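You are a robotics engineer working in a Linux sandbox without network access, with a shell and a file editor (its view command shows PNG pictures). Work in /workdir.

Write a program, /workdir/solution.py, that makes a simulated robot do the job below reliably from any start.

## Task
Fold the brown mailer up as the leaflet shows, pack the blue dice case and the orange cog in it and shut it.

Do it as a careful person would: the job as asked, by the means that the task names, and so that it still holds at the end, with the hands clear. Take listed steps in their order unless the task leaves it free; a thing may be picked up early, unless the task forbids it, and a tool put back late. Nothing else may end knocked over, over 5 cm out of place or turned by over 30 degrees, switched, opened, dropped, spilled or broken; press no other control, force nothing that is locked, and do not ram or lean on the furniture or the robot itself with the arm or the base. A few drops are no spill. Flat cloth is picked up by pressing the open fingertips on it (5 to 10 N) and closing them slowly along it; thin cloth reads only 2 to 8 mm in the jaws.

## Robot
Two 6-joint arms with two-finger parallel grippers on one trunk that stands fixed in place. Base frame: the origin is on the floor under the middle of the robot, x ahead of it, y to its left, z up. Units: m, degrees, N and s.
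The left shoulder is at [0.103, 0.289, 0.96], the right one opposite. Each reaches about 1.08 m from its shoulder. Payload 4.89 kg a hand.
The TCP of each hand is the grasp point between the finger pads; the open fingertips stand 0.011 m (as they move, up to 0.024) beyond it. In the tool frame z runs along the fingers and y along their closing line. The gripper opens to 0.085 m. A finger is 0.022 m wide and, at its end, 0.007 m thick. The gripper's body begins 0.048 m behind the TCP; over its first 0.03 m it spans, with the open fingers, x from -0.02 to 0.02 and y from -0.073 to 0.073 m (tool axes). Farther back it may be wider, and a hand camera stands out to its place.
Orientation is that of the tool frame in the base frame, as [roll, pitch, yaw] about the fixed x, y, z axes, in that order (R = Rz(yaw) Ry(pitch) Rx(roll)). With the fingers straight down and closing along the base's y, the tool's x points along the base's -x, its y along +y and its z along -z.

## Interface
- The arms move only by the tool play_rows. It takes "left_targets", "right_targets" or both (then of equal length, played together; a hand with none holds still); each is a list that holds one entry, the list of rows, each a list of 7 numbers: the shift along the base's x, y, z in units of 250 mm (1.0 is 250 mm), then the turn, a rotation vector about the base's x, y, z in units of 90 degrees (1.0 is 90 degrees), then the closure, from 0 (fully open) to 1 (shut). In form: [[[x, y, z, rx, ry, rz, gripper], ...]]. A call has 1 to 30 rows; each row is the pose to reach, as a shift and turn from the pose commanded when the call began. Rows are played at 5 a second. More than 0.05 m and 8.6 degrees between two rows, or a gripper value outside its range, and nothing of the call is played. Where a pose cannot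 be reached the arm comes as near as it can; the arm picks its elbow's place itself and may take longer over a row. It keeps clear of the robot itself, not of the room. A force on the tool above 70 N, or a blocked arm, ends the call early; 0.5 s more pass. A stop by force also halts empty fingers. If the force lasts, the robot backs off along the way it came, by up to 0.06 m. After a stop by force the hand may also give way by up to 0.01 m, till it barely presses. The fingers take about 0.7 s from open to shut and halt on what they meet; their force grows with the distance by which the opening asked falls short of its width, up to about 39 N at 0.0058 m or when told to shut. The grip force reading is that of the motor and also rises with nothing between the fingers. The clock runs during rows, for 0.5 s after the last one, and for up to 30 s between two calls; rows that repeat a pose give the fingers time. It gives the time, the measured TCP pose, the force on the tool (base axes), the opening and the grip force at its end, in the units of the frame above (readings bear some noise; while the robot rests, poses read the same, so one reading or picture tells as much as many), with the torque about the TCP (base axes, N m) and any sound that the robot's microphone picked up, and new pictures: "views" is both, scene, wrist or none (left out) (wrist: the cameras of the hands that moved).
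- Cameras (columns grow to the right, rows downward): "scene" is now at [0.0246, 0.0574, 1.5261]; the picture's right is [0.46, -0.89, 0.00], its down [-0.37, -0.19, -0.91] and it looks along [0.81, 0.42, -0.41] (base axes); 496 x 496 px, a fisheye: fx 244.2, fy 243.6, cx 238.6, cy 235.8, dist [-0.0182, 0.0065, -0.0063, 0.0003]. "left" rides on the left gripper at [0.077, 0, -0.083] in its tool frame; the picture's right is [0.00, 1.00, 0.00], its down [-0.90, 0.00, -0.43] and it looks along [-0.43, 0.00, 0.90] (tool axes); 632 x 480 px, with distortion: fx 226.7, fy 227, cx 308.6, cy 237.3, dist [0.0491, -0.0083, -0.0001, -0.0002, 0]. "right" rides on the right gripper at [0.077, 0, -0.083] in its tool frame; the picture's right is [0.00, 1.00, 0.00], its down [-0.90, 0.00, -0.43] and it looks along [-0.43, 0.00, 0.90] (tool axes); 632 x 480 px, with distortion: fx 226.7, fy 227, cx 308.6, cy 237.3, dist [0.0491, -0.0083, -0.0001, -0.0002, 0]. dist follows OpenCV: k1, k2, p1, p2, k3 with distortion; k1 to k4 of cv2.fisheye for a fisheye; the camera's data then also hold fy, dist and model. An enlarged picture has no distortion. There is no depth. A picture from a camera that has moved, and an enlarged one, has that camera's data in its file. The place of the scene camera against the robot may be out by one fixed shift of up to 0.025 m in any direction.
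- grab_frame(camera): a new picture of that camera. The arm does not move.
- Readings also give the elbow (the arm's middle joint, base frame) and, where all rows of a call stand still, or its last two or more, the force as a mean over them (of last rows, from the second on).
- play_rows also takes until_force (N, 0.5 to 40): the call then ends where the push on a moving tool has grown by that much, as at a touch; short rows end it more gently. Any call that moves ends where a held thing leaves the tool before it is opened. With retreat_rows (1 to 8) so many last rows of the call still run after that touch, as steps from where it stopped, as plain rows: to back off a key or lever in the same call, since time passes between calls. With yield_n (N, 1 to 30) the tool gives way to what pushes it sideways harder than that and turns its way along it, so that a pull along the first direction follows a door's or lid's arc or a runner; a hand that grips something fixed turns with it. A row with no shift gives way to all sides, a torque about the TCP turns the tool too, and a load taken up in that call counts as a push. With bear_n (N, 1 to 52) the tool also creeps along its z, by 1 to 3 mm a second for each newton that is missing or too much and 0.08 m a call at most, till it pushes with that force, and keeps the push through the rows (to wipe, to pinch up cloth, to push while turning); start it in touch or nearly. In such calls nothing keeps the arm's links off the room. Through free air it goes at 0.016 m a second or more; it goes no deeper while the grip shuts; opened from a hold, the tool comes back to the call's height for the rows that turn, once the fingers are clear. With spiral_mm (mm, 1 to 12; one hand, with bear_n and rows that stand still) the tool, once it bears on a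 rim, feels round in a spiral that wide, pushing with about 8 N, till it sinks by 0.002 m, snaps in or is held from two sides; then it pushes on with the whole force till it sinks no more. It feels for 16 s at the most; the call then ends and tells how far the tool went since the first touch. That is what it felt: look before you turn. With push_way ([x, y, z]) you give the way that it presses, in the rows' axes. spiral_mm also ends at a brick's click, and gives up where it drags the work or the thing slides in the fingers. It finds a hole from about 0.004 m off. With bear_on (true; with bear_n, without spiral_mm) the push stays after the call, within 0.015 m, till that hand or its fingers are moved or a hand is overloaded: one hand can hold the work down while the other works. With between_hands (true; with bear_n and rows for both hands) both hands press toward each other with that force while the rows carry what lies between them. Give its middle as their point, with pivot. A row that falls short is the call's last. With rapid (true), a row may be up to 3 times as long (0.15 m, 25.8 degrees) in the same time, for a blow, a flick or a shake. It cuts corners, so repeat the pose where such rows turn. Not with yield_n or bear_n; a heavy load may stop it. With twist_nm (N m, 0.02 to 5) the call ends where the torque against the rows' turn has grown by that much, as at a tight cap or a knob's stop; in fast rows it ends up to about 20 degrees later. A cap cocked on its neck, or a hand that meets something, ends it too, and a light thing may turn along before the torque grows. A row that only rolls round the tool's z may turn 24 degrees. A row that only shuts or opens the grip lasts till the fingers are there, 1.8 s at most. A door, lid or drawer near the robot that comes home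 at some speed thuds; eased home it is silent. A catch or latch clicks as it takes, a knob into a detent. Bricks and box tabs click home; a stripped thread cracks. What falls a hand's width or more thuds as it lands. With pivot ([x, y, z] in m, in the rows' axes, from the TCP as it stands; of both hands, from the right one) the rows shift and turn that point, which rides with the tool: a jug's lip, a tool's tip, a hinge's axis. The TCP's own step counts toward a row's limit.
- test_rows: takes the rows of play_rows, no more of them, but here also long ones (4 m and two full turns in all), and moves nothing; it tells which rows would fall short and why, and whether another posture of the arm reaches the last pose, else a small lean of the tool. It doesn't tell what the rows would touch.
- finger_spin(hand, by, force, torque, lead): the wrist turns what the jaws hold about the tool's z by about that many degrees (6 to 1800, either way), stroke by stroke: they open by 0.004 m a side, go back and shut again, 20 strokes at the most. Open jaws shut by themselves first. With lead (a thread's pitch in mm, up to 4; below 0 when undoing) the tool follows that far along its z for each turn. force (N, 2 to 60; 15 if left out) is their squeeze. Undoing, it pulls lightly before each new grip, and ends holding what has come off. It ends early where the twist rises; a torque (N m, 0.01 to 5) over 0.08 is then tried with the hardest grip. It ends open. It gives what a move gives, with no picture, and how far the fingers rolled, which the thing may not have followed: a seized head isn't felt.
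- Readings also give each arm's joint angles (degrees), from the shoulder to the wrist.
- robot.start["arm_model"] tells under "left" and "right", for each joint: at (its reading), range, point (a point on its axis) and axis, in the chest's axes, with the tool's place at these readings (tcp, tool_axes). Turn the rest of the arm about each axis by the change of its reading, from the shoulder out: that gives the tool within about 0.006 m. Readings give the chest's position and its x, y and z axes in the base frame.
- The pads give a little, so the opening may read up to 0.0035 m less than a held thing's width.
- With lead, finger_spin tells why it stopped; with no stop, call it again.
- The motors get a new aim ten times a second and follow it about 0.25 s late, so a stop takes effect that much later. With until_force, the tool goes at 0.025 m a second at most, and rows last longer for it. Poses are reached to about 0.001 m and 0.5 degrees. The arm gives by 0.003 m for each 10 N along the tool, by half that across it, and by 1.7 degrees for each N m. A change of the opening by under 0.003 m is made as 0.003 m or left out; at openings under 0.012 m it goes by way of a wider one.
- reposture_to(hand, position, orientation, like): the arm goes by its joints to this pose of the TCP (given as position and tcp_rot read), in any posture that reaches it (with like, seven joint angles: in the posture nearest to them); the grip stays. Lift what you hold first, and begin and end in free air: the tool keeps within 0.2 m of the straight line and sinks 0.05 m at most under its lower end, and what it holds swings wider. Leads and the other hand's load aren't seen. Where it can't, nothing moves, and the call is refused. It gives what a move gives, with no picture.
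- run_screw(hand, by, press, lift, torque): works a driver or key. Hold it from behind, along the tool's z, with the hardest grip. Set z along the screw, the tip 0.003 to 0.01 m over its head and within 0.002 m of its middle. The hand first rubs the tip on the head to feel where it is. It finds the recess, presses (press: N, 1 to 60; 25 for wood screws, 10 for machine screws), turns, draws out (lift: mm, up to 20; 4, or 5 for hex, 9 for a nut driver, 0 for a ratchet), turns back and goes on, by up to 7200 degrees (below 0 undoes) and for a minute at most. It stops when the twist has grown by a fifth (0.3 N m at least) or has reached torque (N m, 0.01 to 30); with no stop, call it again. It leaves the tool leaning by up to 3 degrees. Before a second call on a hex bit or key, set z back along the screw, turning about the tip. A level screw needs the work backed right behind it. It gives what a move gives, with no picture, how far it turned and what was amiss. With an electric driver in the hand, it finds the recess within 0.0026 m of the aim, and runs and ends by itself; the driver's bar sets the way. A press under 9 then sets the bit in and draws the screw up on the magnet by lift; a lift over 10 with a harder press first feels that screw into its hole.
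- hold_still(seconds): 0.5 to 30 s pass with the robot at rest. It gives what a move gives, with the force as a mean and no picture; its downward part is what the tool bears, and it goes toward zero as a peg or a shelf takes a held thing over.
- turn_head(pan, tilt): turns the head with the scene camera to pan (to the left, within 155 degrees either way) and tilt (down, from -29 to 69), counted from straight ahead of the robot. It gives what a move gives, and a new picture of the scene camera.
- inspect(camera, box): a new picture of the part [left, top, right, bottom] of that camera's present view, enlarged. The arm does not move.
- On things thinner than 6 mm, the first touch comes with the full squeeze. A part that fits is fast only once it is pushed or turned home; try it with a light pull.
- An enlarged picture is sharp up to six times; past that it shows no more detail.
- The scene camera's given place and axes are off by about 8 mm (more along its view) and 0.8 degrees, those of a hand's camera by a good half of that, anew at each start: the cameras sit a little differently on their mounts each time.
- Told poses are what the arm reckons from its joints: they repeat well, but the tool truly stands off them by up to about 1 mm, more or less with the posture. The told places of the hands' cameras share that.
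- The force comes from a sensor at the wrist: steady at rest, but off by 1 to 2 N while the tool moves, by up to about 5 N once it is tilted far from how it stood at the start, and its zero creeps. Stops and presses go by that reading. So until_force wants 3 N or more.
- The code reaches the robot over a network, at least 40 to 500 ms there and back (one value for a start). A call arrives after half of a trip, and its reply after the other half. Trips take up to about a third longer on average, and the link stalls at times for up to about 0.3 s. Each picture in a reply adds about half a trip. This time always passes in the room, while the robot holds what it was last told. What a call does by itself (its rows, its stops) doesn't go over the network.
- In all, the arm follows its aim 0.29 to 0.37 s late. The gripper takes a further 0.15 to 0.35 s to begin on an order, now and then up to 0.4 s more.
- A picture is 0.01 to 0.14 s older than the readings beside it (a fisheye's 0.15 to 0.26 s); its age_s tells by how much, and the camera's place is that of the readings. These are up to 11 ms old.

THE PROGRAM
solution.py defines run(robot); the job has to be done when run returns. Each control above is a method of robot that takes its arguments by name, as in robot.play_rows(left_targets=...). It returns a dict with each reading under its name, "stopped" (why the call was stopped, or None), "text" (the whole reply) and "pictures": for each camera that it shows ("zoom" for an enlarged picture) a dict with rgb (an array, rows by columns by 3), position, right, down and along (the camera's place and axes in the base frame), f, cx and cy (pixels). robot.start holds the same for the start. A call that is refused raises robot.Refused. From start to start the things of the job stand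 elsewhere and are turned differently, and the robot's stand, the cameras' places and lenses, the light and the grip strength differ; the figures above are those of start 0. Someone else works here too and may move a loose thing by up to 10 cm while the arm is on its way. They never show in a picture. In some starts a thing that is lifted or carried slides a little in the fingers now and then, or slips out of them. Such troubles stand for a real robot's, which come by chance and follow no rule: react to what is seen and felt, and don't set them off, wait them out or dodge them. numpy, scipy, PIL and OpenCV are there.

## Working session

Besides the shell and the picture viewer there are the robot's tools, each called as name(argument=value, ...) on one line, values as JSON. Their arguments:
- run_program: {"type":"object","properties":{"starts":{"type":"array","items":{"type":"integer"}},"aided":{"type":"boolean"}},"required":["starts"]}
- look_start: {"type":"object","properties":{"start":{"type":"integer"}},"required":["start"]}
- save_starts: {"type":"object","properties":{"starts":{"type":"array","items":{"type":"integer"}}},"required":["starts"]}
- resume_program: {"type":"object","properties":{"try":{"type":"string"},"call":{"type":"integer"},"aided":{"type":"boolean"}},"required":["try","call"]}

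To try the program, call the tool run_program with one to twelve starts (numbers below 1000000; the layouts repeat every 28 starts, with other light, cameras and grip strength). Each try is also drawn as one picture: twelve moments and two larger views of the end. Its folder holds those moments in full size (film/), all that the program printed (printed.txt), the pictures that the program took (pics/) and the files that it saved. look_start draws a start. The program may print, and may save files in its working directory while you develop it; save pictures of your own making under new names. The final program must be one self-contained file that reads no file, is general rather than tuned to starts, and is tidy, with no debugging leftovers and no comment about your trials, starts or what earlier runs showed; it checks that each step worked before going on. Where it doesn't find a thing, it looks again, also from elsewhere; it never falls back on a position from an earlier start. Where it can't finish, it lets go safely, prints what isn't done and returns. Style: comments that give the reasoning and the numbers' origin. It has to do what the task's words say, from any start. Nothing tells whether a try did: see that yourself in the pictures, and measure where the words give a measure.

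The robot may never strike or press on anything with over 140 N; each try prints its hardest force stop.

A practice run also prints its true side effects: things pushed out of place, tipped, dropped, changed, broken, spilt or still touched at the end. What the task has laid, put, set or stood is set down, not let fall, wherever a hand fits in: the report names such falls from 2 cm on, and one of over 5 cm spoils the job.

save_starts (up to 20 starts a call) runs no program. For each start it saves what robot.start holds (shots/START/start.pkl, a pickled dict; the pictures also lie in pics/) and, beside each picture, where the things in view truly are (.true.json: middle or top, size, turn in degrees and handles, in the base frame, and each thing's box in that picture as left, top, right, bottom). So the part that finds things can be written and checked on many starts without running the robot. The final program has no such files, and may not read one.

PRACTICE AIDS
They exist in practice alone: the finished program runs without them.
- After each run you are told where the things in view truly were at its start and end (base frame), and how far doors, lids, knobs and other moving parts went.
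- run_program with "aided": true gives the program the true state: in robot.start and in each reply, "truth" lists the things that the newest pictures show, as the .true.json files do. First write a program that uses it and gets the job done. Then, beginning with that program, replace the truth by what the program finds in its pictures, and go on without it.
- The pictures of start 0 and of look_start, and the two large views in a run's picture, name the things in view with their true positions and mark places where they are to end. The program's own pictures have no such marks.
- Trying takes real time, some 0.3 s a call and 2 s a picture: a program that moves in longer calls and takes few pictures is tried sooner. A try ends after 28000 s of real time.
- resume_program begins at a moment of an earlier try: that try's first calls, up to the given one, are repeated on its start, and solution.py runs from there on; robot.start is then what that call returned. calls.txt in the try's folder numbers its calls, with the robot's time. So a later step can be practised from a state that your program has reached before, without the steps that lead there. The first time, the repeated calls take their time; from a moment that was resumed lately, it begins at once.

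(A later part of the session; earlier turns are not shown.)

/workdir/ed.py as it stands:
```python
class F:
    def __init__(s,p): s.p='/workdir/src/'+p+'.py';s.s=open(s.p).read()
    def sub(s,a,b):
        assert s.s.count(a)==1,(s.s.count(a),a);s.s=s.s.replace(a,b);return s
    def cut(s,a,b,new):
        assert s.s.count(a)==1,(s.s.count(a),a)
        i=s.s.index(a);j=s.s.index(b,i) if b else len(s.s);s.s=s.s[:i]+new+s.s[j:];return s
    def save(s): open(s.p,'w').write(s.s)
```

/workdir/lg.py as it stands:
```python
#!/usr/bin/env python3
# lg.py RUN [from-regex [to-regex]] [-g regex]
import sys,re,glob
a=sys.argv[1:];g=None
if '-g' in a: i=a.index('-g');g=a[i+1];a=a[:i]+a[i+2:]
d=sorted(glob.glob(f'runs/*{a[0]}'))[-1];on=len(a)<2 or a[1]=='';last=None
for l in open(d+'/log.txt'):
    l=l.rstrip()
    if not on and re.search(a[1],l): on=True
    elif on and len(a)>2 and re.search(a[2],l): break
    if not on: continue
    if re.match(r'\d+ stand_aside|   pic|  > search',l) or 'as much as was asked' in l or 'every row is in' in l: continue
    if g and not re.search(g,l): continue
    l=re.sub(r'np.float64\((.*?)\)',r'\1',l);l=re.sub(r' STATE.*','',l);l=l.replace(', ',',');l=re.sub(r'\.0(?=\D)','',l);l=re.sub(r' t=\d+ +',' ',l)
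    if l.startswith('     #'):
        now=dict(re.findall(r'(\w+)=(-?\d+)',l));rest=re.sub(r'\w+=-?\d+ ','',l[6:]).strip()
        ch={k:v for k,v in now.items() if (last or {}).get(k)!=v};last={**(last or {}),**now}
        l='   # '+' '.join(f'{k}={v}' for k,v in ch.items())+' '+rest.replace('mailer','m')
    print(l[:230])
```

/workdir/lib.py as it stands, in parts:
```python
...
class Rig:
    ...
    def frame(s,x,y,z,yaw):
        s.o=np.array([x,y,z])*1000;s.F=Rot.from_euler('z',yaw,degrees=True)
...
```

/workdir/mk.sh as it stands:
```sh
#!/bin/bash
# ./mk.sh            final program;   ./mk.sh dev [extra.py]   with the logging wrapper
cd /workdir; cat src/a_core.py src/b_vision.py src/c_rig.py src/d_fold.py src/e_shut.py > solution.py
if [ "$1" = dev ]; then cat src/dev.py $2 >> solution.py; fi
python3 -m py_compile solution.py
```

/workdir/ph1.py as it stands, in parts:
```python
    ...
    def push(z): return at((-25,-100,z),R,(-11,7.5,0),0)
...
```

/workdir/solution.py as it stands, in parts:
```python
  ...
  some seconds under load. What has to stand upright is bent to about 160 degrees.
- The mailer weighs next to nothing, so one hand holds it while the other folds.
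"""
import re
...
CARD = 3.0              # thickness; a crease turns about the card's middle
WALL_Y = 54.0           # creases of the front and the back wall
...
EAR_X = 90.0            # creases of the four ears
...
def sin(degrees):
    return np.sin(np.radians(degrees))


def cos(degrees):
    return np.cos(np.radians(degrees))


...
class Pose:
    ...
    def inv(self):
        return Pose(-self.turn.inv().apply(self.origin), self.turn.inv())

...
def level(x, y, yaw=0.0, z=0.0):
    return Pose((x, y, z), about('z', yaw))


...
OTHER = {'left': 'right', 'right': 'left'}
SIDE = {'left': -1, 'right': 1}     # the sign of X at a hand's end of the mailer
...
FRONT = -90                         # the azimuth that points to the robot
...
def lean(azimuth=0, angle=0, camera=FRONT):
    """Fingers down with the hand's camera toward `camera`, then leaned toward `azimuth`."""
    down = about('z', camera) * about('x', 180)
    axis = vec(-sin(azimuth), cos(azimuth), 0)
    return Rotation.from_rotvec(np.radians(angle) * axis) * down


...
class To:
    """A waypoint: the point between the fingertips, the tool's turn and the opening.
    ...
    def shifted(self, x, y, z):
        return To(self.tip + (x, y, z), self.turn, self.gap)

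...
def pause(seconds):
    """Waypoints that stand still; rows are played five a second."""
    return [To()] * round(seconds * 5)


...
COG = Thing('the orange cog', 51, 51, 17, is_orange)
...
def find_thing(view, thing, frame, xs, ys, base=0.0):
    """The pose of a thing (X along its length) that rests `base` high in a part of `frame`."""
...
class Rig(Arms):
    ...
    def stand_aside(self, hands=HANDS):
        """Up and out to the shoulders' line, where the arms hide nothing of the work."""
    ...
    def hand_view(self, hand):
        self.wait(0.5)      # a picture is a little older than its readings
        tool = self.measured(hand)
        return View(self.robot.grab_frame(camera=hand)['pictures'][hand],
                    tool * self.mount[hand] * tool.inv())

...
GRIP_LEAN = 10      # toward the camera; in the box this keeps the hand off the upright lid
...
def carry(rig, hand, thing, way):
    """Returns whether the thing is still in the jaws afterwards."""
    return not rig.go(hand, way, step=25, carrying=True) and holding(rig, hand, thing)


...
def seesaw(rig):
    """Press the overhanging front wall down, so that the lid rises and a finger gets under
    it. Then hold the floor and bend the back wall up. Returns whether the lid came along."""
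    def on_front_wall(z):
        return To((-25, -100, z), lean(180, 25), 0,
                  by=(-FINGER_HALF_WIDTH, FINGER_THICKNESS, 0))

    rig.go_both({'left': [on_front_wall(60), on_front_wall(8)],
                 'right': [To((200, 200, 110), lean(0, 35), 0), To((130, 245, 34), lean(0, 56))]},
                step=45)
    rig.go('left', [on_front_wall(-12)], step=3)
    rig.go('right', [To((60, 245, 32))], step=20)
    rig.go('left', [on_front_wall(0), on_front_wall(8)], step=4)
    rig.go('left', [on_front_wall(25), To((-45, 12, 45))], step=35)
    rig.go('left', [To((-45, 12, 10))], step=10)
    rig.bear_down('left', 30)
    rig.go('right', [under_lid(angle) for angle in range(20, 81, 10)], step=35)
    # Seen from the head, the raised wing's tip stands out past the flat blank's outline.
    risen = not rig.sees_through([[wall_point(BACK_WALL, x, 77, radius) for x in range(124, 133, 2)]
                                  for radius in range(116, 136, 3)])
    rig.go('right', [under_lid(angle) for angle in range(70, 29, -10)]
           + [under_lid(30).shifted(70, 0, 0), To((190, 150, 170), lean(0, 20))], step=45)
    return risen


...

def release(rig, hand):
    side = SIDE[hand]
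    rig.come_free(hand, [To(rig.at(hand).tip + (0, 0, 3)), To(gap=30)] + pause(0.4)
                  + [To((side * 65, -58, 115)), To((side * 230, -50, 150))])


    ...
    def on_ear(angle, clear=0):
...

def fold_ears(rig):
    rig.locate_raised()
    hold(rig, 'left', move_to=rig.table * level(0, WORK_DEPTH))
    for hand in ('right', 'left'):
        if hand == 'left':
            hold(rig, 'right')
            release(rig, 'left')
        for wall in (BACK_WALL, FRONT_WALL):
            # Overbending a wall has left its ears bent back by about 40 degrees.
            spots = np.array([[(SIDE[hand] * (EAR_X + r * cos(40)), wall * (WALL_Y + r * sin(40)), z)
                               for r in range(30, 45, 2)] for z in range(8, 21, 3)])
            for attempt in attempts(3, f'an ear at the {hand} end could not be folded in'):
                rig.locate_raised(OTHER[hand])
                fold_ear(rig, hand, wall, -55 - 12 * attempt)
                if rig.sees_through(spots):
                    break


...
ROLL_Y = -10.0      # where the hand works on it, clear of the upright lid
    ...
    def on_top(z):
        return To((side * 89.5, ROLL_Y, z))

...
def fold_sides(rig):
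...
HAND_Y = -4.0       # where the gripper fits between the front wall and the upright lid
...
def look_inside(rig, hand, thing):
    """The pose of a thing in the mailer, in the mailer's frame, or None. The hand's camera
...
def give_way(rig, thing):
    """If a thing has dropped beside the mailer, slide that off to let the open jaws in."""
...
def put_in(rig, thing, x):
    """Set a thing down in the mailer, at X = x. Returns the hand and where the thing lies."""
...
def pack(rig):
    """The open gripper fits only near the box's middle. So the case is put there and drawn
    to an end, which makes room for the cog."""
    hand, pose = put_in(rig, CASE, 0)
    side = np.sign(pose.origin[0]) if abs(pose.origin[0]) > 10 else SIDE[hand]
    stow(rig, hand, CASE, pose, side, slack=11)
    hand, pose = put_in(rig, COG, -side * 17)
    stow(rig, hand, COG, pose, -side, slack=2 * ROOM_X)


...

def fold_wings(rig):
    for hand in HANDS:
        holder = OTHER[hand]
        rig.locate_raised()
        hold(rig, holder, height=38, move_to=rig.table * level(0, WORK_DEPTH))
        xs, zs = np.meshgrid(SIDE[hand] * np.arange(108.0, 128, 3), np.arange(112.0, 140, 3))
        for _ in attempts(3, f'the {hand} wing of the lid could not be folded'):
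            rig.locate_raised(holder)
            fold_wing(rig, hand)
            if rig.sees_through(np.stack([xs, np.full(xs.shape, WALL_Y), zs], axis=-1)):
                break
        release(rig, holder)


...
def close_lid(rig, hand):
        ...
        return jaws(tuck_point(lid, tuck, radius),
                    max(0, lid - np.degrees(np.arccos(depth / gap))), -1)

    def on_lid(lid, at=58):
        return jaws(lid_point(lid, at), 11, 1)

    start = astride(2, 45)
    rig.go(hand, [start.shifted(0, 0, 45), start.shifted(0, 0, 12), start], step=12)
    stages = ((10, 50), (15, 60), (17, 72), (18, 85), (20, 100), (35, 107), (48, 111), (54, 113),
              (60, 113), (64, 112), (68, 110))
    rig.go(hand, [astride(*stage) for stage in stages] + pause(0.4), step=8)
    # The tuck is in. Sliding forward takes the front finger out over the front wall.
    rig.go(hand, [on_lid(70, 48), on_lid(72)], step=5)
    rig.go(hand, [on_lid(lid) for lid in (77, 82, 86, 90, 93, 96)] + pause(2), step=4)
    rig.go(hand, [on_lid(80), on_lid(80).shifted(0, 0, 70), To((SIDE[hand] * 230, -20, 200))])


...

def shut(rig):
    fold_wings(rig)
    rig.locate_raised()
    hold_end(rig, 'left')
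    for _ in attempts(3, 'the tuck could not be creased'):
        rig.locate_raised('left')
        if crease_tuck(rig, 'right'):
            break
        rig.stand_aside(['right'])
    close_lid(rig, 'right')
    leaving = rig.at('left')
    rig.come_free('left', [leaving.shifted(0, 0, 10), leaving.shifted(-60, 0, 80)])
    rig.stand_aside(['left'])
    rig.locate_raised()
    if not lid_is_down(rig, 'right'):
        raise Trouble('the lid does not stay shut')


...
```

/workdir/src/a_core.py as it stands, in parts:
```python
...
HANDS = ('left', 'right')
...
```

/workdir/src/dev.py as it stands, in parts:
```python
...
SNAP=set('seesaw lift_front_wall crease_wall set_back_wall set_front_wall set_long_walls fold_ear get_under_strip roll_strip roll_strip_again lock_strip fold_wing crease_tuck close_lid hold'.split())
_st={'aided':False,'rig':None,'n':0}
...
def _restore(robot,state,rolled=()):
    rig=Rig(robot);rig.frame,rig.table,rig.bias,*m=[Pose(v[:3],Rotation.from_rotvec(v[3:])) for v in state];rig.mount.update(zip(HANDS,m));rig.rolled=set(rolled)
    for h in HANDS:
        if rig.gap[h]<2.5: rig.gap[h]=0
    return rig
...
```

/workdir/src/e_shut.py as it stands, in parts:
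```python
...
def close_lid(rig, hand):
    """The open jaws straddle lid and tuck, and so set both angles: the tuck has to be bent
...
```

View /tmp/m.png

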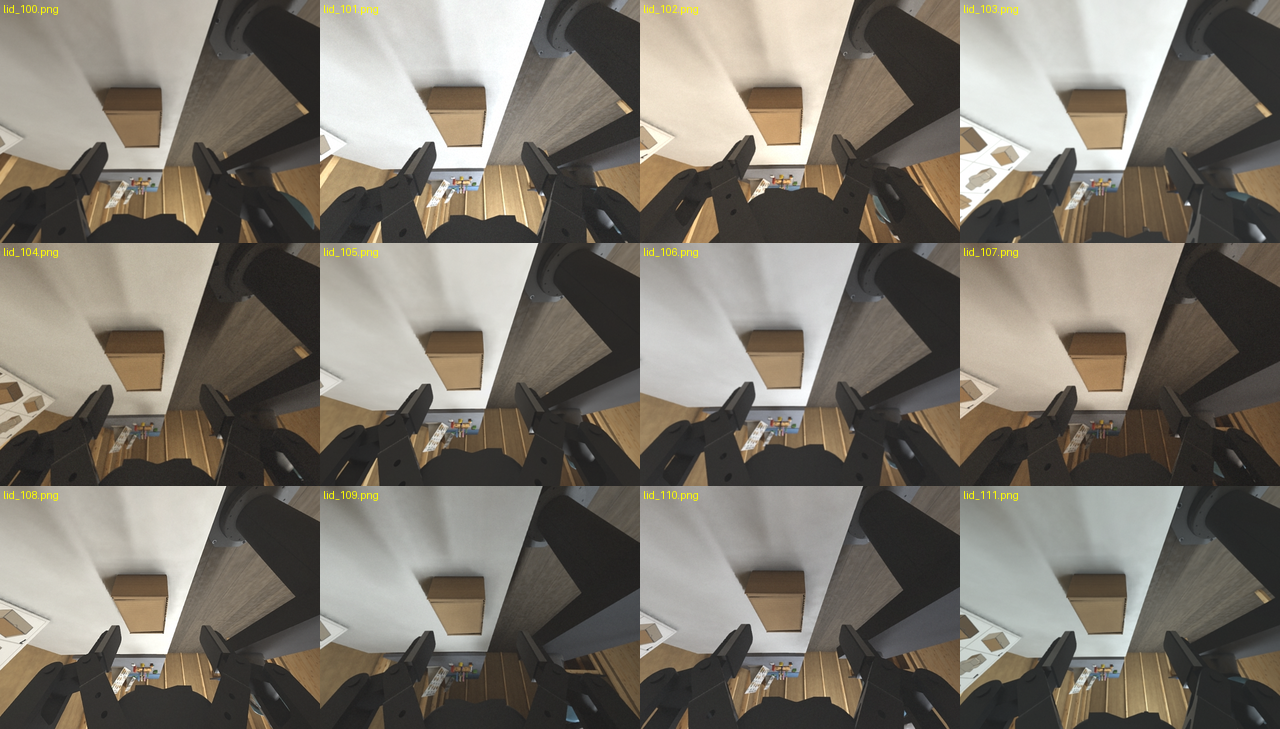

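```bash
cd /workdir; grep "== shut" runs/048_start106/log.txt; ./lg.py 048_start106 '== shut' | tail -32 | cut -c1-150
```

```text
== shut () after call 254 STATE [[578.01, 1.77, 739.76, 0.0, 0.0, -1.572594], [459.72, 0.0, 739.76, 0.0, 0.0, -1.564103], [-1.62, -4.9, -14.81, 0.002583, 0.003002, 0.001137], [-3.36, 1.79, -2.87, 0.001564, 0.008023, -0.002096], [1.13, -1.35, 1.3, 0.00048, 0.005741, 0.002111]]
268 pinch_front_wall:1147 | l [-43.9,-53.7,38.7] F[0.2,-0.2,0.7] w2.7
269 hold:1156 | l [-44,-51.8,38.7] F[0.1,0.1,0.6] w2.7
270 hold:1158 | l [-43.5,-53.1,38.6] F[-1.4,-4.3,22] w2.7
  > fit_mailer ([578.1,3.3,739.8],-89.2)
  > locate moved ([-2.5,1.4,0],0.4)
272 fold_wing:1489 | r [112.2,77.2,89.8] F[1.6,0.4,-0.3] w0.0
273 fold_wing:1491 | r [55.6,35.3,90.1] F[2.2,-1.8,-0.7] w0.0
274 fold_wing:1493 | r [229.9,-20.1,169.2] F[0.9,-0,-1.3] w0.0
  > sees_through True
276 release:1167 | l [-231,-52.7,150.6] F[1,-0.1,1.2] w30.0
  > fit_mailer ([576.7,4.3,739.8],-89.2)
  > locate moved ([-1.1,-1.4,0],0)
278 hold_end:1527 | l [-101.5,5.3,62] F[1.4,0.3,0.8] w30.0
279 hold_end:1528 | l [-101.6,5.4,52.8] F[1.2,-6,29.2] w34.3
  > fit_mailer ([576.6,4.4,739.8],-89.2)
  > locate moved ([-0.1,-0,0],0)
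281 crease_tuck:1541 | r [-0.2,55.5,229.5] F[-0.5,-0.1,0] w19.9
282 crease_tuck:1543 | r [0.1,30,224.1] F[-0.1,0.4,9.8] w20.3
283 crease_tuck:1544 | r [0.1,-7.5,203.4] F[-0.5,-0.6,5.7] w19.1
284 crease_tuck:1545 | r [-0,-28.9,163.7] F[-1.2,-0.5,3.8] w19.1
285 crease_tuck:1547 | r [-0.1,19.6,241.5] F[-0.2,-0.8,-0.2] w19.1
  > crease_tuck True
286 close_lid:1574 | r [0.1,59.6,198.5] F[-0.3,0,0.6] w62.0
287 close_lid:1577 | r [-0.2,-16.3,76.4] F[-0.1,-1.9,2.5] w62.8
288 close_lid:1579 | r [0.4,-29.5,79.3] F[-0.7,4.1,2.3] w63.2
289 close_lid:1580 | r [0.2,-33.9,56.2] F[-0.3,-0.5,5.7] w62.4
290 close_lid:1581 | r [230,-19.1,199.2] F[-0.2,-0.6,0.2] w62.0
291 shut:1607 | l [-161.5,2.6,134.2] F[1.5,-0.2,1.1] w30.0
  > fit_mailer ([576.4,5.4,739.8],-89)
  > locate moved ([-1,-0.2,0],0.2)
294 lid_is_down:1588 | r [149.8,-40.2,159.7] F[0.4,0.6,-0.1] w84.6
  > lid_is_down True
```

```bash
cd /workdir; cat > /tmp/e.py <<'EOF'
from ed import F
F('e_shut').sub("""(20, 100), (35, 107), (48, 111), (54, 113),
              (60, 113), (64, 112), (68, 110))""","""(20, 100), (35, 110), (48, 115), (54, 117),
              (60, 117), (64, 115), (68, 111))""").save()
EOF
PYTHONPATH=. python3 /tmp/e.py; cat > /tmp/x5.py <<'EOF'

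def experiment(robot):
    rig=_restore(robot,[[576.6, 4.4, 739.76, 0.0, 0.0, -1.5568], [459.72, 0.0, 739.76, 0.0, 0.0, -1.564103], [-1.62, -4.9, -14.81, 0.002583, 0.003002, 0.001137], [-3.36, 1.79, -2.87, 0.001564, 0.008023, -0.002096], [1.13, -1.35, 1.3, 0.00048, 0.005741, 0.002111]],HANDS)
    _st['rig']=rig;_st['aided']=True;rig.gap['right']=20
    go=rig.go
    def split(hand,way,**k):
        if len(way)>=12 and k.get('step')==8:
            go(hand,way[:6],**k)
            for w in way[6:11]: go(hand,[w],**k)
        else: go(hand,way,**k)
    rig.go=split;SNAP.add('split')
    close_lid(rig,'right')
EOF
./mk.sh dev /tmp/x5.py
```

```text
(no output)
```

resume_program(try="048_start106", call=285, aided=true)

```text
start 106: the program ran to its end; ended at 685 s after 22 calls; force stops 0; side effects: pm box left roll is still touched; picture: runs/049_start106/film.png
truly, at the start (base frame, m): brown mailer middle [0.777, -0.156, 0.741], turned 46.0 degrees; blue dice case middle [0.815, -0.413, 0.749], turned 114.0 degrees; brown mailer inside top [0.774, -0.153, 0.743], turned 46.0 degrees; orange cog middle [0.533, 0.111, 0.748], turned -37.0 degrees; brown mailer tuck flap middle [0.596, 0.016, 0.741], turned to -0.0 degrees (shut 90.0, open 0.0); brown mailer left inner wall middle [0.643, -0.297, 0.741], turned to 0.0 degrees (shut 90.0, open 0.0); brown mailer lid middle [0.654, -0.039, 0.741], turned to -0.0 degrees (shut 90.0, open 0.0); brown mailer left wall top middle [0.667, -0.272, 0.741], turned to 0.0 degrees (shut 90.0, open 0.0); brown mailer right lid wing middle [0.727, 0.037, 0.741], turned to 0.0 degrees (shut 90.0, open 0.0); brown mailer left lid wing middle [0.582, -0.115, 0.741], turned to 0.0 degrees (shut 90.0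, open 0.0); brown mailer left front ear middle [0.76, -0.296, 0.741], turned to -0.0 degrees (shut 90.0, open 0.0); brown mailer left outer wall middle [0.691, -0.247, 0.741], turned to -0.0 degrees (shut 90.0, open 0.0); brown mailer back wall middle [0.715, -0.097, 0.741], turned to -0.0 degrees (shut 90.0, open 0.0); brown mailer right back ear middle [0.795, -0.016, 0.741], turned to 0.0 degrees (shut 90.0, open 0.0); brown mailer left back ear middle [0.638, -0.18, 0.741], turned to 0.0 degrees (shut 90.0, open 0.0); brown mailer front wall middle [0.839, -0.215, 0.741], turned to 0.0 degrees (shut 90.0, open 0.0)
truly, at the end (base frame, m): brown mailer middle [0.577, 0.005, 0.741], turned -90.0 degrees; blue dice case middle [0.575, -0.043, 0.752], turned -180.0 degrees; brown mailer inside top [0.581, 0.005, 0.743], turned -90.0 degrees; orange cog middle [0.575, 0.021, 0.751], turned -41.0 degrees; brown mailer left wall top middle [0.576, 0.094, 0.804], turned to 91.6 degrees (shut 90.0, open 0.0); brown mailer left outer wall middle [0.576, 0.098, 0.773], turned to 90.4 degrees (shut 90.0, open 0.0); brown mailer left lid wing middle [0.577, 0.086, 0.779], turned to 91.4 degrees (shut 90.0, open 0.0); brown mailer left inner wall middle [0.576, 0.091, 0.773], turned to 88.8 degrees (shut 90.0, open 0.0); brown mailer left back ear middle [0.606, 0.095, 0.771], turned to 90.0 degrees (shut 90.0, open 0.0); brown mailer left front ear middle [0.545, 0.094, 0.772], turned to 90.0 degrees (shut 90.0, open 0.0); brown mailer lid middle [0.577, 0.005, 0.802], turned to 91.4 degrees (shut 90.0, open 0.0); brown mailer back wall middle [0.63, 0.005, 0.773], turned to 91.1 degrees (shut 90.0, open 0.0); brown mailer tuck flap middle [0.525, 0.004, 0.772], turned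 to 88.2 degrees (shut 90.0, open 0.0); brown mailer front wall middle [0.522, 0.004, 0.773], turned to 89.3 degrees (shut 90.0, open 0.0); brown mailer right lid wing middle [0.578, -0.077, 0.779], turned to 90.6 degrees (shut 90.0, open 0.0); brown mailer right inner wall middle [0.577, -0.082, 0.774], turned to 94.2 degrees (shut 90.0, open 0.0)
truly, parts that move: brown mailer tuck flap turns from 90 (shut) to 0 (open) degrees: -0 at the start, -0 to 115.1 on the way, 88.2 at the end; brown mailer left inner wall turns from 90 (shut) to 0 (open) degrees: 0 at the start, 0 to 100.4 on the way, 88.8 at the end; brown mailer lid turns from 90 (shut) to 0 (open) degrees: -0 at the start, -2 to 91.4 on the way, 91.4 at the end; brown mailer left wall top turns from 90 (shut) to 0 (open) degrees: 0 at the start, -0.5 to 99 on the way, 91.6 at the end; brown mailer right lid wing turns from 90 (shut) to 0 (open) degrees: 0 at the start, 0 to 158.7 on the way, 90.6 at the end; brown mailer left lid wing turns from 90 (shut) to 0 (open) degrees: 0 at the start, 0 to 159.8 on the way, 91.4 at the end; brown mailer left front ear turns from 90 (shut) to 0 (open) degrees: -0 at the start, -73.5 to 164.3 on the way, 90 at the end; brown mailer left outer wall turns from 90 (shut) to 0 (open) degrees: -0 at the start, -0 to 90.4 on the way, 90.4 at the end
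```

```bash
cd /workdir; ./lg.py 049_start106 | cut -c1-150
```

```text
2 split:1740 | r [-0,59,198.5] F[0.1,0.5,0.2] w62.0
   # BW=91 FW=90 L=2 LBE=90 LFE=90 LIW=89 LLW=92 LOW=90 LWT=91 RLW=91 RWT=85 TF=45 m[-1,-1,1]/-1
4 split:1738 | r [-0.3,3.1,124.5] F[0.3,-1.2,4.3] w62.4
   # L=32 TF=106 m[-1,-1,1]/-1
6 split:1739 | r [-0.2,-5.2,102.8] F[0.2,-2.6,3.7] w62.8
   # L=45 TF=112 m[-1,-1,1]/-1
8 split:1739 | r [-0,-7.2,93.4] F[-0.2,-1.9,2.9] w62.8
   # L=48 TF=114 m[-1,-1,1]/-1
10 split:1739 | r [0.1,-8.2,86.6] F[1.1,-2.5,7.7] w64.0
   # L=51 TF=115 m[-1,0,1]/-1
12 split:1739 | r [-0.1,-10.4,81.6] F[0,1,5.2] w64.0
   # L=56 TF=114 m[-1,0,1]/-1
14 split:1739 | r [-0.1,-12.8,77.7] F[0.4,4.1,3.4] w64.0
   # L=60 TF=112 m[-1,0,1]/-1
   ! ['stopped in row 5 (right hand): the held thing left the tool; the commanded pose is now the measured one']
17 split:1740 | r [-0.4,-29.6,79.6] F[0.6,4.5,2.9] w62.8
   # FW=89 L=67 TF=105 m[-1,-1,1]/-1
19 split:1740 | r [-0.1,-34.2,56.4] F[0.6,0.1,6.4] w62.8
   # L=91 LLW=91 RFE=90 TF=88 m[-1,-1,1]/-1
21 split:1740 | r [229.8,-20.6,199.8] F[0.1,-0.5,-0.3] w62.0
   # LWT=92 RIW=94 m[-1,0,1]/-1
```

```bash
cd /workdir; cat > /tmp/e.py <<'EOF'
from ed import F
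F('e_shut').sub("""(35, 110), (48, 115), (54, 117),
              (60, 117), (64, 115), (68, 111))""","""(35, 110), (48, 114), (54, 116),
              (60, 116), (64, 114), (68, 111))""").save()
EOF
PYTHONPATH=. python3 /tmp/e.py; ./mk.sh; awk 'length>100{print FILENAME": "FNR": "length": "$0}' solution.py; python3 - <<'EOF'
import ast,collections,re
src=open('/workdir/solution.py').read();t=ast.parse(src)
words=collections.Counter(re.findall(r'\w+',src))
for n in ast.walk(t):
    if isinstance(n,(ast.FunctionDef,ast.ClassDef)) and words[n.name]<2 and not n.name.startswith('__'): print('unused',n.name)
for n in t.body:
    if isinstance(n,ast.Assign):
        for x in ast.walk(n.targets[0]):
            if isinstance(x,ast.Name) and words[x.id]<2: print('unused',x.id)
for f in ast.walk(t):
    if isinstance(f,ast.FunctionDef):
        st={x.id for x in ast.walk(f) if isinstance(x,ast.Name) and isinstance(x.ctx,ast.Store)}|{a.arg for a in f.args.args}
        ld={x.id for x in ast.walk(f) if isinstance(x,ast.Name) and isinstance(x.ctx,ast.Load)}
        if st-ld-{'_','self'}: print(f.name,st-ld-{'_','self'})
print(len(src.split('\n')))
EOF
grep -n -i -E "truth|start [0-9]|trial|earlier|debug|open\(|print\(" solution.py; sed -n '/^# -* the side walls/,/^def fold_sides/p' solution.py
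```

```text
solution.py: 1203: 102:     rig.go(hand, [on_ear(angle) for angle in (*np.linspace(first, 90, 11), *np.linspace(100, 165, 6))]
solution.py: 1206: 101:            + [on_ear(70).shifted(side * 50, 0, 60), on_ear(70).shifted(side * 110, 0, 110)], step=20)
solution.py: 1218: 101:             spots = np.array([[(SIDE[hand] * (EAR_X + r * cos(40)), wall * (WALL_Y + r * sin(40)), z)
solution.py: 1398: 101:         if not carry(rig, hand, thing, way + [To((side * 210, HAND_Y, 22), lean(FRONT, GRIP_LEAN))]):
1651
1644:        print('The mailer is folded, packed and shut.')
1646:        print(f'Stopped, because {trouble}. Not done: {", ".join(name for name, _ in to_do)}.')
1650:            print(f'The hands could not be taken clear: {trouble}.')
# ------------------------------------------------------------- the side walls

OUTER_FACE = SIDE_X + CARD / 2      # of an upright side wall
ROLL_Y = -10.0      # where the hand works on it, clear of the upright lid


def under_strip(side, angle, y):
    """A fingertip on the outside of a straight side strip that stands at `angle`."""
    radius = np.interp(angle, (12, 45), (112, 116))
    off = np.interp(angle, (12, 45), (10, CARD / 2))
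    point = (side * (SIDE_X + radius * cos(angle) + off * sin(angle)), y,
             CARD / 2 + radius * sin(angle) - off * cos(angle))
    return To(point, lean_by(side, np.interp(angle, (50, 98), (50, 0)), 0), 0,
              by=(0, side * FINGER_THICKNESS, 0))


def get_under_strip(rig, hand):
    """The holding hand tips the mailer back by 25 degrees, which lifts the strip's front
    corner by 45 mm; this hand's finger goes under it. Returns whether the hold lasted."""
    side, holder = SIDE[hand], OTHER[hand]
    grip, heel = rig.at(holder).shifted(0, 0, -3), vec(0, WALL_Y + 1, 0)
    grip.turn = rig.aimed_at(holder).turn

    def tipped(angle):
        turn = about('x', -angle)
        return To(heel + turn.apply(grip.tip - heel), turn * grip.turn)

    under = under_strip(side, 14, -36)
    rig.go(hand, [To((side * 250, -36, 70), under.turn, 0), To((side * 248, -36, 9))], step=45)
    slipped = rig.go(holder, [tipped(angle) for angle in (0, 6, 12, 18, 25)], step=12,
                     carrying=True)
    if not slipped:
        rig.go(hand, [To((side * 211, -36, 9))], step=15)
        slipped = rig.go_both({holder: [tipped(angle) for angle in (18, 12, 6, 0)],
                               hand: pause(0.6) + [under]}, step=12, carrying=True)
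    if not slipped:
        rig.bear_down(holder, 22)
    return not slipped


def over_the_top(side, angle):
    """One finger on the inner wall, `angle` from upright; the other backs the outer wall."""
    top = min(90, 0.55 * angle)     # the 6.7 mm wide top takes this share of the bend
    x = SIDE_X - 6.7 * sin(top) - 48 * sin(angle) + CARD / 2 * cos(angle)
    z = 64.7 + 6.7 * cos(top) + 48 * cos(angle) + CARD / 2 * sin(angle)
    x += np.interp(angle, (80, 100), (FINGER_THICKNESS, 0))     # from the tip's outer edge on
    slack = np.interp(angle, (90, 130, 170), (12, 3, 0))
    gap = min(1, angle / 60) * (OUTER_FACE + slack - x)
    return To((side * (x + gap / 2), ROLL_Y, z), DOWN, gap)


def roll_strip(rig, hand):
    """Stand the flat strip up, and roll its inner wall over and down. Returns False if the
    holding hand lost the mailer before that."""
    side = SIDE[hand]
    rig.locate_raised(OTHER[hand])
    if not get_under_strip(rig, hand):
        rig.go(hand, [rig.aimed_at(hand).shifted(side * 50, 0, 0)])
        return False
    rig.go(hand, [under_strip(side, angle, np.interp(angle, (30, 70), (-36, ROLL_Y)))
                  for angle in np.linspace(20, 98, 14)], step=16)
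    rig.go(hand, [over_the_top(side, angle) for angle in (20, *range(30, 151, 15))], step=10)
    return True


def roll_strip_again(rig, hand):
    """A strip that did not lock stays curled, and may lean out by 45 degrees. One finger
    stands it up, while the hand leans so that the other passes over the inner wall."""
    side, gap = SIDE[hand], 62

    def outer_pad(x, z, outward=45):
        return To((side * (x - gap / 2 * cos(outward)), ROLL_Y, z + gap / 2 * sin(outward)),
                  lean_by(side, outward, 0), gap)

    rig.go(hand, [outer_pad(200, 110), outer_pad(175, 35)], step=45)
    rig.go(hand, [outer_pad(135, 35), outer_pad(97, 48), outer_pad(97, 54, 20)]
           + [over_the_top(side, angle) for angle in range(105, 151, 15)], step=10)


def lock_strip(rig, hand, tight):
    """Squeeze the inner wall against the outer one, by `tight` mm more than closes them
    (2 N each), so that the tabs scrape along the floor and drop into their slots. Then
    press the wall's top, which drives them home. Returns whether they clicked."""
    side = SIDE[hand]

    def squeeze(inward, x, z, tight=0):
        """The inner pad's lower edge at (x, z). The hand leans inward, so that this edge
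        alone bears on the wall: a flat pad's friction would keep the tabs from dropping."""
        gap = (OUTER_FACE - x + 37 * sin(inward)) / cos(inward)     # the pads are 37 mm long
        return To((side * (x + gap / 2 * cos(inward)), ROLL_Y, z + gap / 2 * sin(inward)),
                  lean_by(side, -inward, 0), gap - tight)

    def on_top(z):
        return To((side * 89.5, ROLL_Y, z))

    rig.heard = ''
    closing = ((6, 63, 18), (12, 67, 12), (12, 71, 11), (12, 75, 11.5), (12, 79, 12),
               (10, 82, 12), (8, 85, 12))
    rig.go(hand, [squeeze(*stage) for stage in closing]
           + [squeeze(5, 86.5, z, tight) for z in (12, 12, 12, 10.5, 9)] + pause(0.4), step=2)
    rig.go(hand, [To(turn=DOWN, gap=30), To(), on_top(80)], step=20)
    rig.go(hand, [To(gap=0)] + pause(0.4) + [on_top(71)])
    rig.go(hand, [on_top(58)], step=3, until_force=20)
    rig.go(hand, [on_top(95), To((side * 230, -40, 150))])
    return 'click' in rig.heard


def fold_side(rig, hand):
    """Fold and lock the side wall at this hand's end; the other hand already holds."""
    side, holder = SIDE[hand], OTHER[hand]
    strip_end = plane(side * np.arange(185.0, 215, 3), np.arange(-35.0, 35, 5), CARD)
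    curled = False
    for attempt in attempts(5, f'the {hand} side wall could not be folded and locked'):
        if curled:
            roll_strip_again(rig, hand)
        if (curled or roll_strip(rig, hand)) and lock_strip(rig, hand, 2.5 + min(attempt, 3)):
            rig.rolled.add(hand)
            return
        release(rig, holder)
        rig.stand_aside()
        rig.locate_raised()
        curled = rig.sees_through(strip_end)
        hold(rig, holder, move_to=rig.table * level(0, WORK_DEPTH))


def fold_sides(rig):
```

```bash
cd /workdir; cat > /tmp/e.py <<'EOF'
from ed import F
F('a_core').sub('''- The mailer weighs next to nothing, so one hand holds it while the other folds.
"""''','''- The mailer weighs next to nothing, so one hand holds it while the other folds. A long
  crease gives at about 0.3 N m, or 5 N at a wall's rim; the holding hand presses with
  20 to 40 N, so that friction on the table takes that push.

Waypoints that touch are worked out from the mailer's and the fingers' measures below.
Those in round figures lead there through free air, clear of the card by a finger's width
or more. Touches are felt at 5 to 8 N, which is well above the force sensor's 2 N of error.
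"""''').save()
f=F('d_fold')
f.sub('''    rig.go(hand, [on_ear(angle) for angle in (*np.linspace(first, 90, 11), *np.linspace(100, 165, 6))]
           + pause(2), step=12)
    rig.go(hand, [on_ear(angle) for angle in (140, 120, 90, 70)]
           + [on_ear(70).shifted(side * 50, 0, 60), on_ear(70).shifted(side * 110, 0, 110)], step=20)
''','''    sweep = (*np.linspace(first, 90, 11), *np.linspace(100, 165, 6))
    rig.go(hand, [on_ear(angle) for angle in sweep] + pause(2), step=12)
    away = [on_ear(70).shifted(side * 50, 0, 60), on_ear(70).shifted(side * 110, 0, 110)]
    rig.go(hand, [on_ear(angle) for angle in (140, 120, 90, 70)] + away, step=20)
''')
f.sub('''            spots = np.array([[(SIDE[hand] * (EAR_X + r * cos(40)), wall * (WALL_Y + r * sin(40)), z)
                               for r in range(30, 45, 2)] for z in range(8, 21, 3)])
''','''            spots = [[(SIDE[hand] * (EAR_X + r * cos(40)), wall * (WALL_Y + r * sin(40)), z)
                      for r in range(30, 45, 2)] for z in range(8, 21, 3)]
''')
f.sub('''def fold_ears(rig):
''','''def fold_ears(rig):
    """Draw the mailer back onto the table, and fold in all four ears."""
''')
f.sub('''def release(rig, hand):
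''','''def release(rig, hand):
    """Take the load off first, so that the opening jaws don't shift the mailer."""
''')
f.sub('''    rig.go('left', [on_front_wall(-12)], step=3)
''','''    # 15 mm down at 43 mm past the table's edge tips the blank by over 10 degrees, which
    # raises the tuck, 300 mm in from that edge, far enough for a finger.
    rig.go('left', [on_front_wall(-12)], step=3)
''')
f.sub('''    """A fingertip on the outside of a straight side strip that stands at `angle`."""
''','''    """A fingertip on the outside of a straight side strip that stands at `angle`, 15 to 20 mm
    from its end. The hand reaches in leaning, and rights itself as the strip comes up."""
''')
f.sub('''    """One finger on the inner wall, `angle` from upright; the other backs the outer wall."""
''','''    """One finger 48 mm down the inner wall, which is `angle` from upright; the other comes to
    back the outer wall, whose upper crease stands 64.7 mm high."""
''')
f.sub('''    def on_top(z):
        return To((side * 89.5, ROLL_Y, z))
''','''    def on_top(z):      # midway between the two walls; locked, their top is 66 mm high
        return To((side * 89.5, ROLL_Y, z))
''')
f.sub('''def fold_sides(rig):
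''','''def fold_sides(rig):
    """One hand takes the front wall before the other lets go, so the mailer stays put."""
''')
f.save()
f=F('e_shut')
f.sub('''        if not carry(rig, hand, thing, way + [To((side * 210, HAND_Y, 22), lean(FRONT, GRIP_LEAN))]):
''','''        beside = To((side * 210, HAND_Y, 22), lean(FRONT, GRIP_LEAN))
        if not carry(rig, hand, thing, way + [beside]):
''')
f.sub('''    hand, pose = put_in(rig, COG, -side * 17)
''','''    # The case now begins at least 25 mm from the middle; this leaves the open finger room.
    hand, pose = put_in(rig, COG, -side * 17)
''')
f.sub('''def fold_wings(rig):
''','''def fold_wings(rig):
    """Fold both wings in. They wait till now, as they would bar the way of the packing hand."""
''')
f.sub('''def shut(rig):
''','''def shut(rig):
    """Fold the wings and the tuck, and bring the lid down with the tuck inside the front wall."""
''')
f.sub('''    stages = ((10, 50)''','''    # Pairs of the lid's and the tuck's angle. The rim passes the wall with the lid at 57.
    stages = ((10, 50)''')
f.sub('''    rig.go(hand, [on_lid(lid) for lid in (77,''','''    # The lid lags the finger by about 4 degrees, so it is sent past level.
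    rig.go(hand, [on_lid(lid) for lid in (77,''')
f.save()
EOF
PYTHONPATH=. python3 /tmp/e.py; ./mk.sh; awk 'length>100{print FILENAME": "FNR": "length": "$0}' solution.py; sed -n '/^def stow/,/^# -* the lid/p' solution.py
```

```text
def stow(rig, hand, thing, pose, side, slack):
    """Draw a thing along the floor, with a fingertip on its top, till it lies clear of where
    the wings and the tuck will come and within `slack` of the end `side`."""
    for _ in attempts(5, f'{thing.name} could not be moved into place in the mailer'):
        (x, y, _), (half_x, half_y) = pose.origin, half_extent(thing, pose)
        if abs(x) + half_x < ROOM_X < side * x + half_x + slack and y - half_y > -ROOM_Y:
            rig.stand_aside([hand])
            return
        # The shut gripper fits within 48 mm of the middle.
        reachable = ((-48, -14), (48, 4))
        start = np.clip((x, y), *reachable)
        end = np.clip(start + (side * (ROOM_X - 6 - half_x) - x, -y), *reachable)
        on_top = To((*start, CARD + thing.height), lean(FRONT, GRIP_LEAN), 0)
        rig.go(hand, [on_top.shifted(0, 0, 90), on_top.shifted(0, 0, 40)])
        if rig.go(hand, [on_top.shifted(0, 0, -6)], step=4, until_force=5):
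            rig.go(hand, [rig.aimed_at(hand).shifted(*(end - start), 0)], step=4, bear_n=5,
                   push_way=[0, 0, -1])
        rig.come_free(hand, [To((*rig.at(hand).tip[:2], 110))])
        rig.stand_aside([hand])
        rig.locate_raised()
        pose = look_inside(rig, hand, thing)
        if pose is None:
            raise Trouble(f'{thing.name} is no longer to be seen in the mailer')


def pack(rig):
    """The open gripper fits only near the box's middle. So the case is put there and drawn
    to an end, which makes room for the cog."""
    hand, pose = put_in(rig, CASE, 0)
    side = np.sign(pose.origin[0]) if abs(pose.origin[0]) > 10 else SIDE[hand]
    stow(rig, hand, CASE, pose, side, slack=11)
    # The case now begins at least 25 mm from the middle; this leaves the open finger room.
    hand, pose = put_in(rig, COG, -side * 17)
    stow(rig, hand, COG, pose, -side, slack=2 * ROOM_X)


# -------------------------------------------------------------------- the lid
```

```bash
cd /workdir; cat > /tmp/e.py <<'EOF'
from ed import F
F('a_core').sub('''Those in round figures lead there through free air, clear of the card by a finger's width
or more. Touches are felt at 5 to 8 N, which is well above the force sensor's 2 N of error.
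''','''Those in round figures only lead there through free air. Touches are felt at 5 to 8 N,
which is well above the force sensor's 2 N of error.
''').save()
f=F('e_shut')
f.sub("with the lid at 57.","with the lid at 58.")
f.cut('def look_inside(','def give_way(','''def look_inside(rig, hand, thing):
    """The pose of a thing in the mailer, in the mailer's frame; None if neither this hand nor
    the other sees it there. The camera stands over the middle, where the walls hide nothing;
    only shut jaws fit before the lid."""
    for eye in (hand, OTHER[hand]):
        side = SIDE[eye]
        rig.go(eye, [To(gap=0)] + pause(0.6)
               + [To((-side * 60, -12, 125), lean(camera=90 - 90 * side))], step=45)
        pose = find_thing(rig.hand_view(eye), thing, rig.frame,
                          np.arange(-95.0, 95), np.arange(-60.0, 60), CARD)
        if pose is None or eye != hand:
            rig.stand_aside([eye])
        if pose is not None:
            return rig.frame.inv() * pose
    return None


''')
f.sub('''            return hand, pose
        rig.stand_aside()
''','''            return hand, pose
''')
f.save()
EOF
PYTHONPATH=. python3 /tmp/e.py; ./mk.sh; awk 'length>100{print FILENAME": "FNR": "length": "$0}' solution.py; grep -c "_log" solution.py; cp -r src old/src_050
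```

```text
0
```

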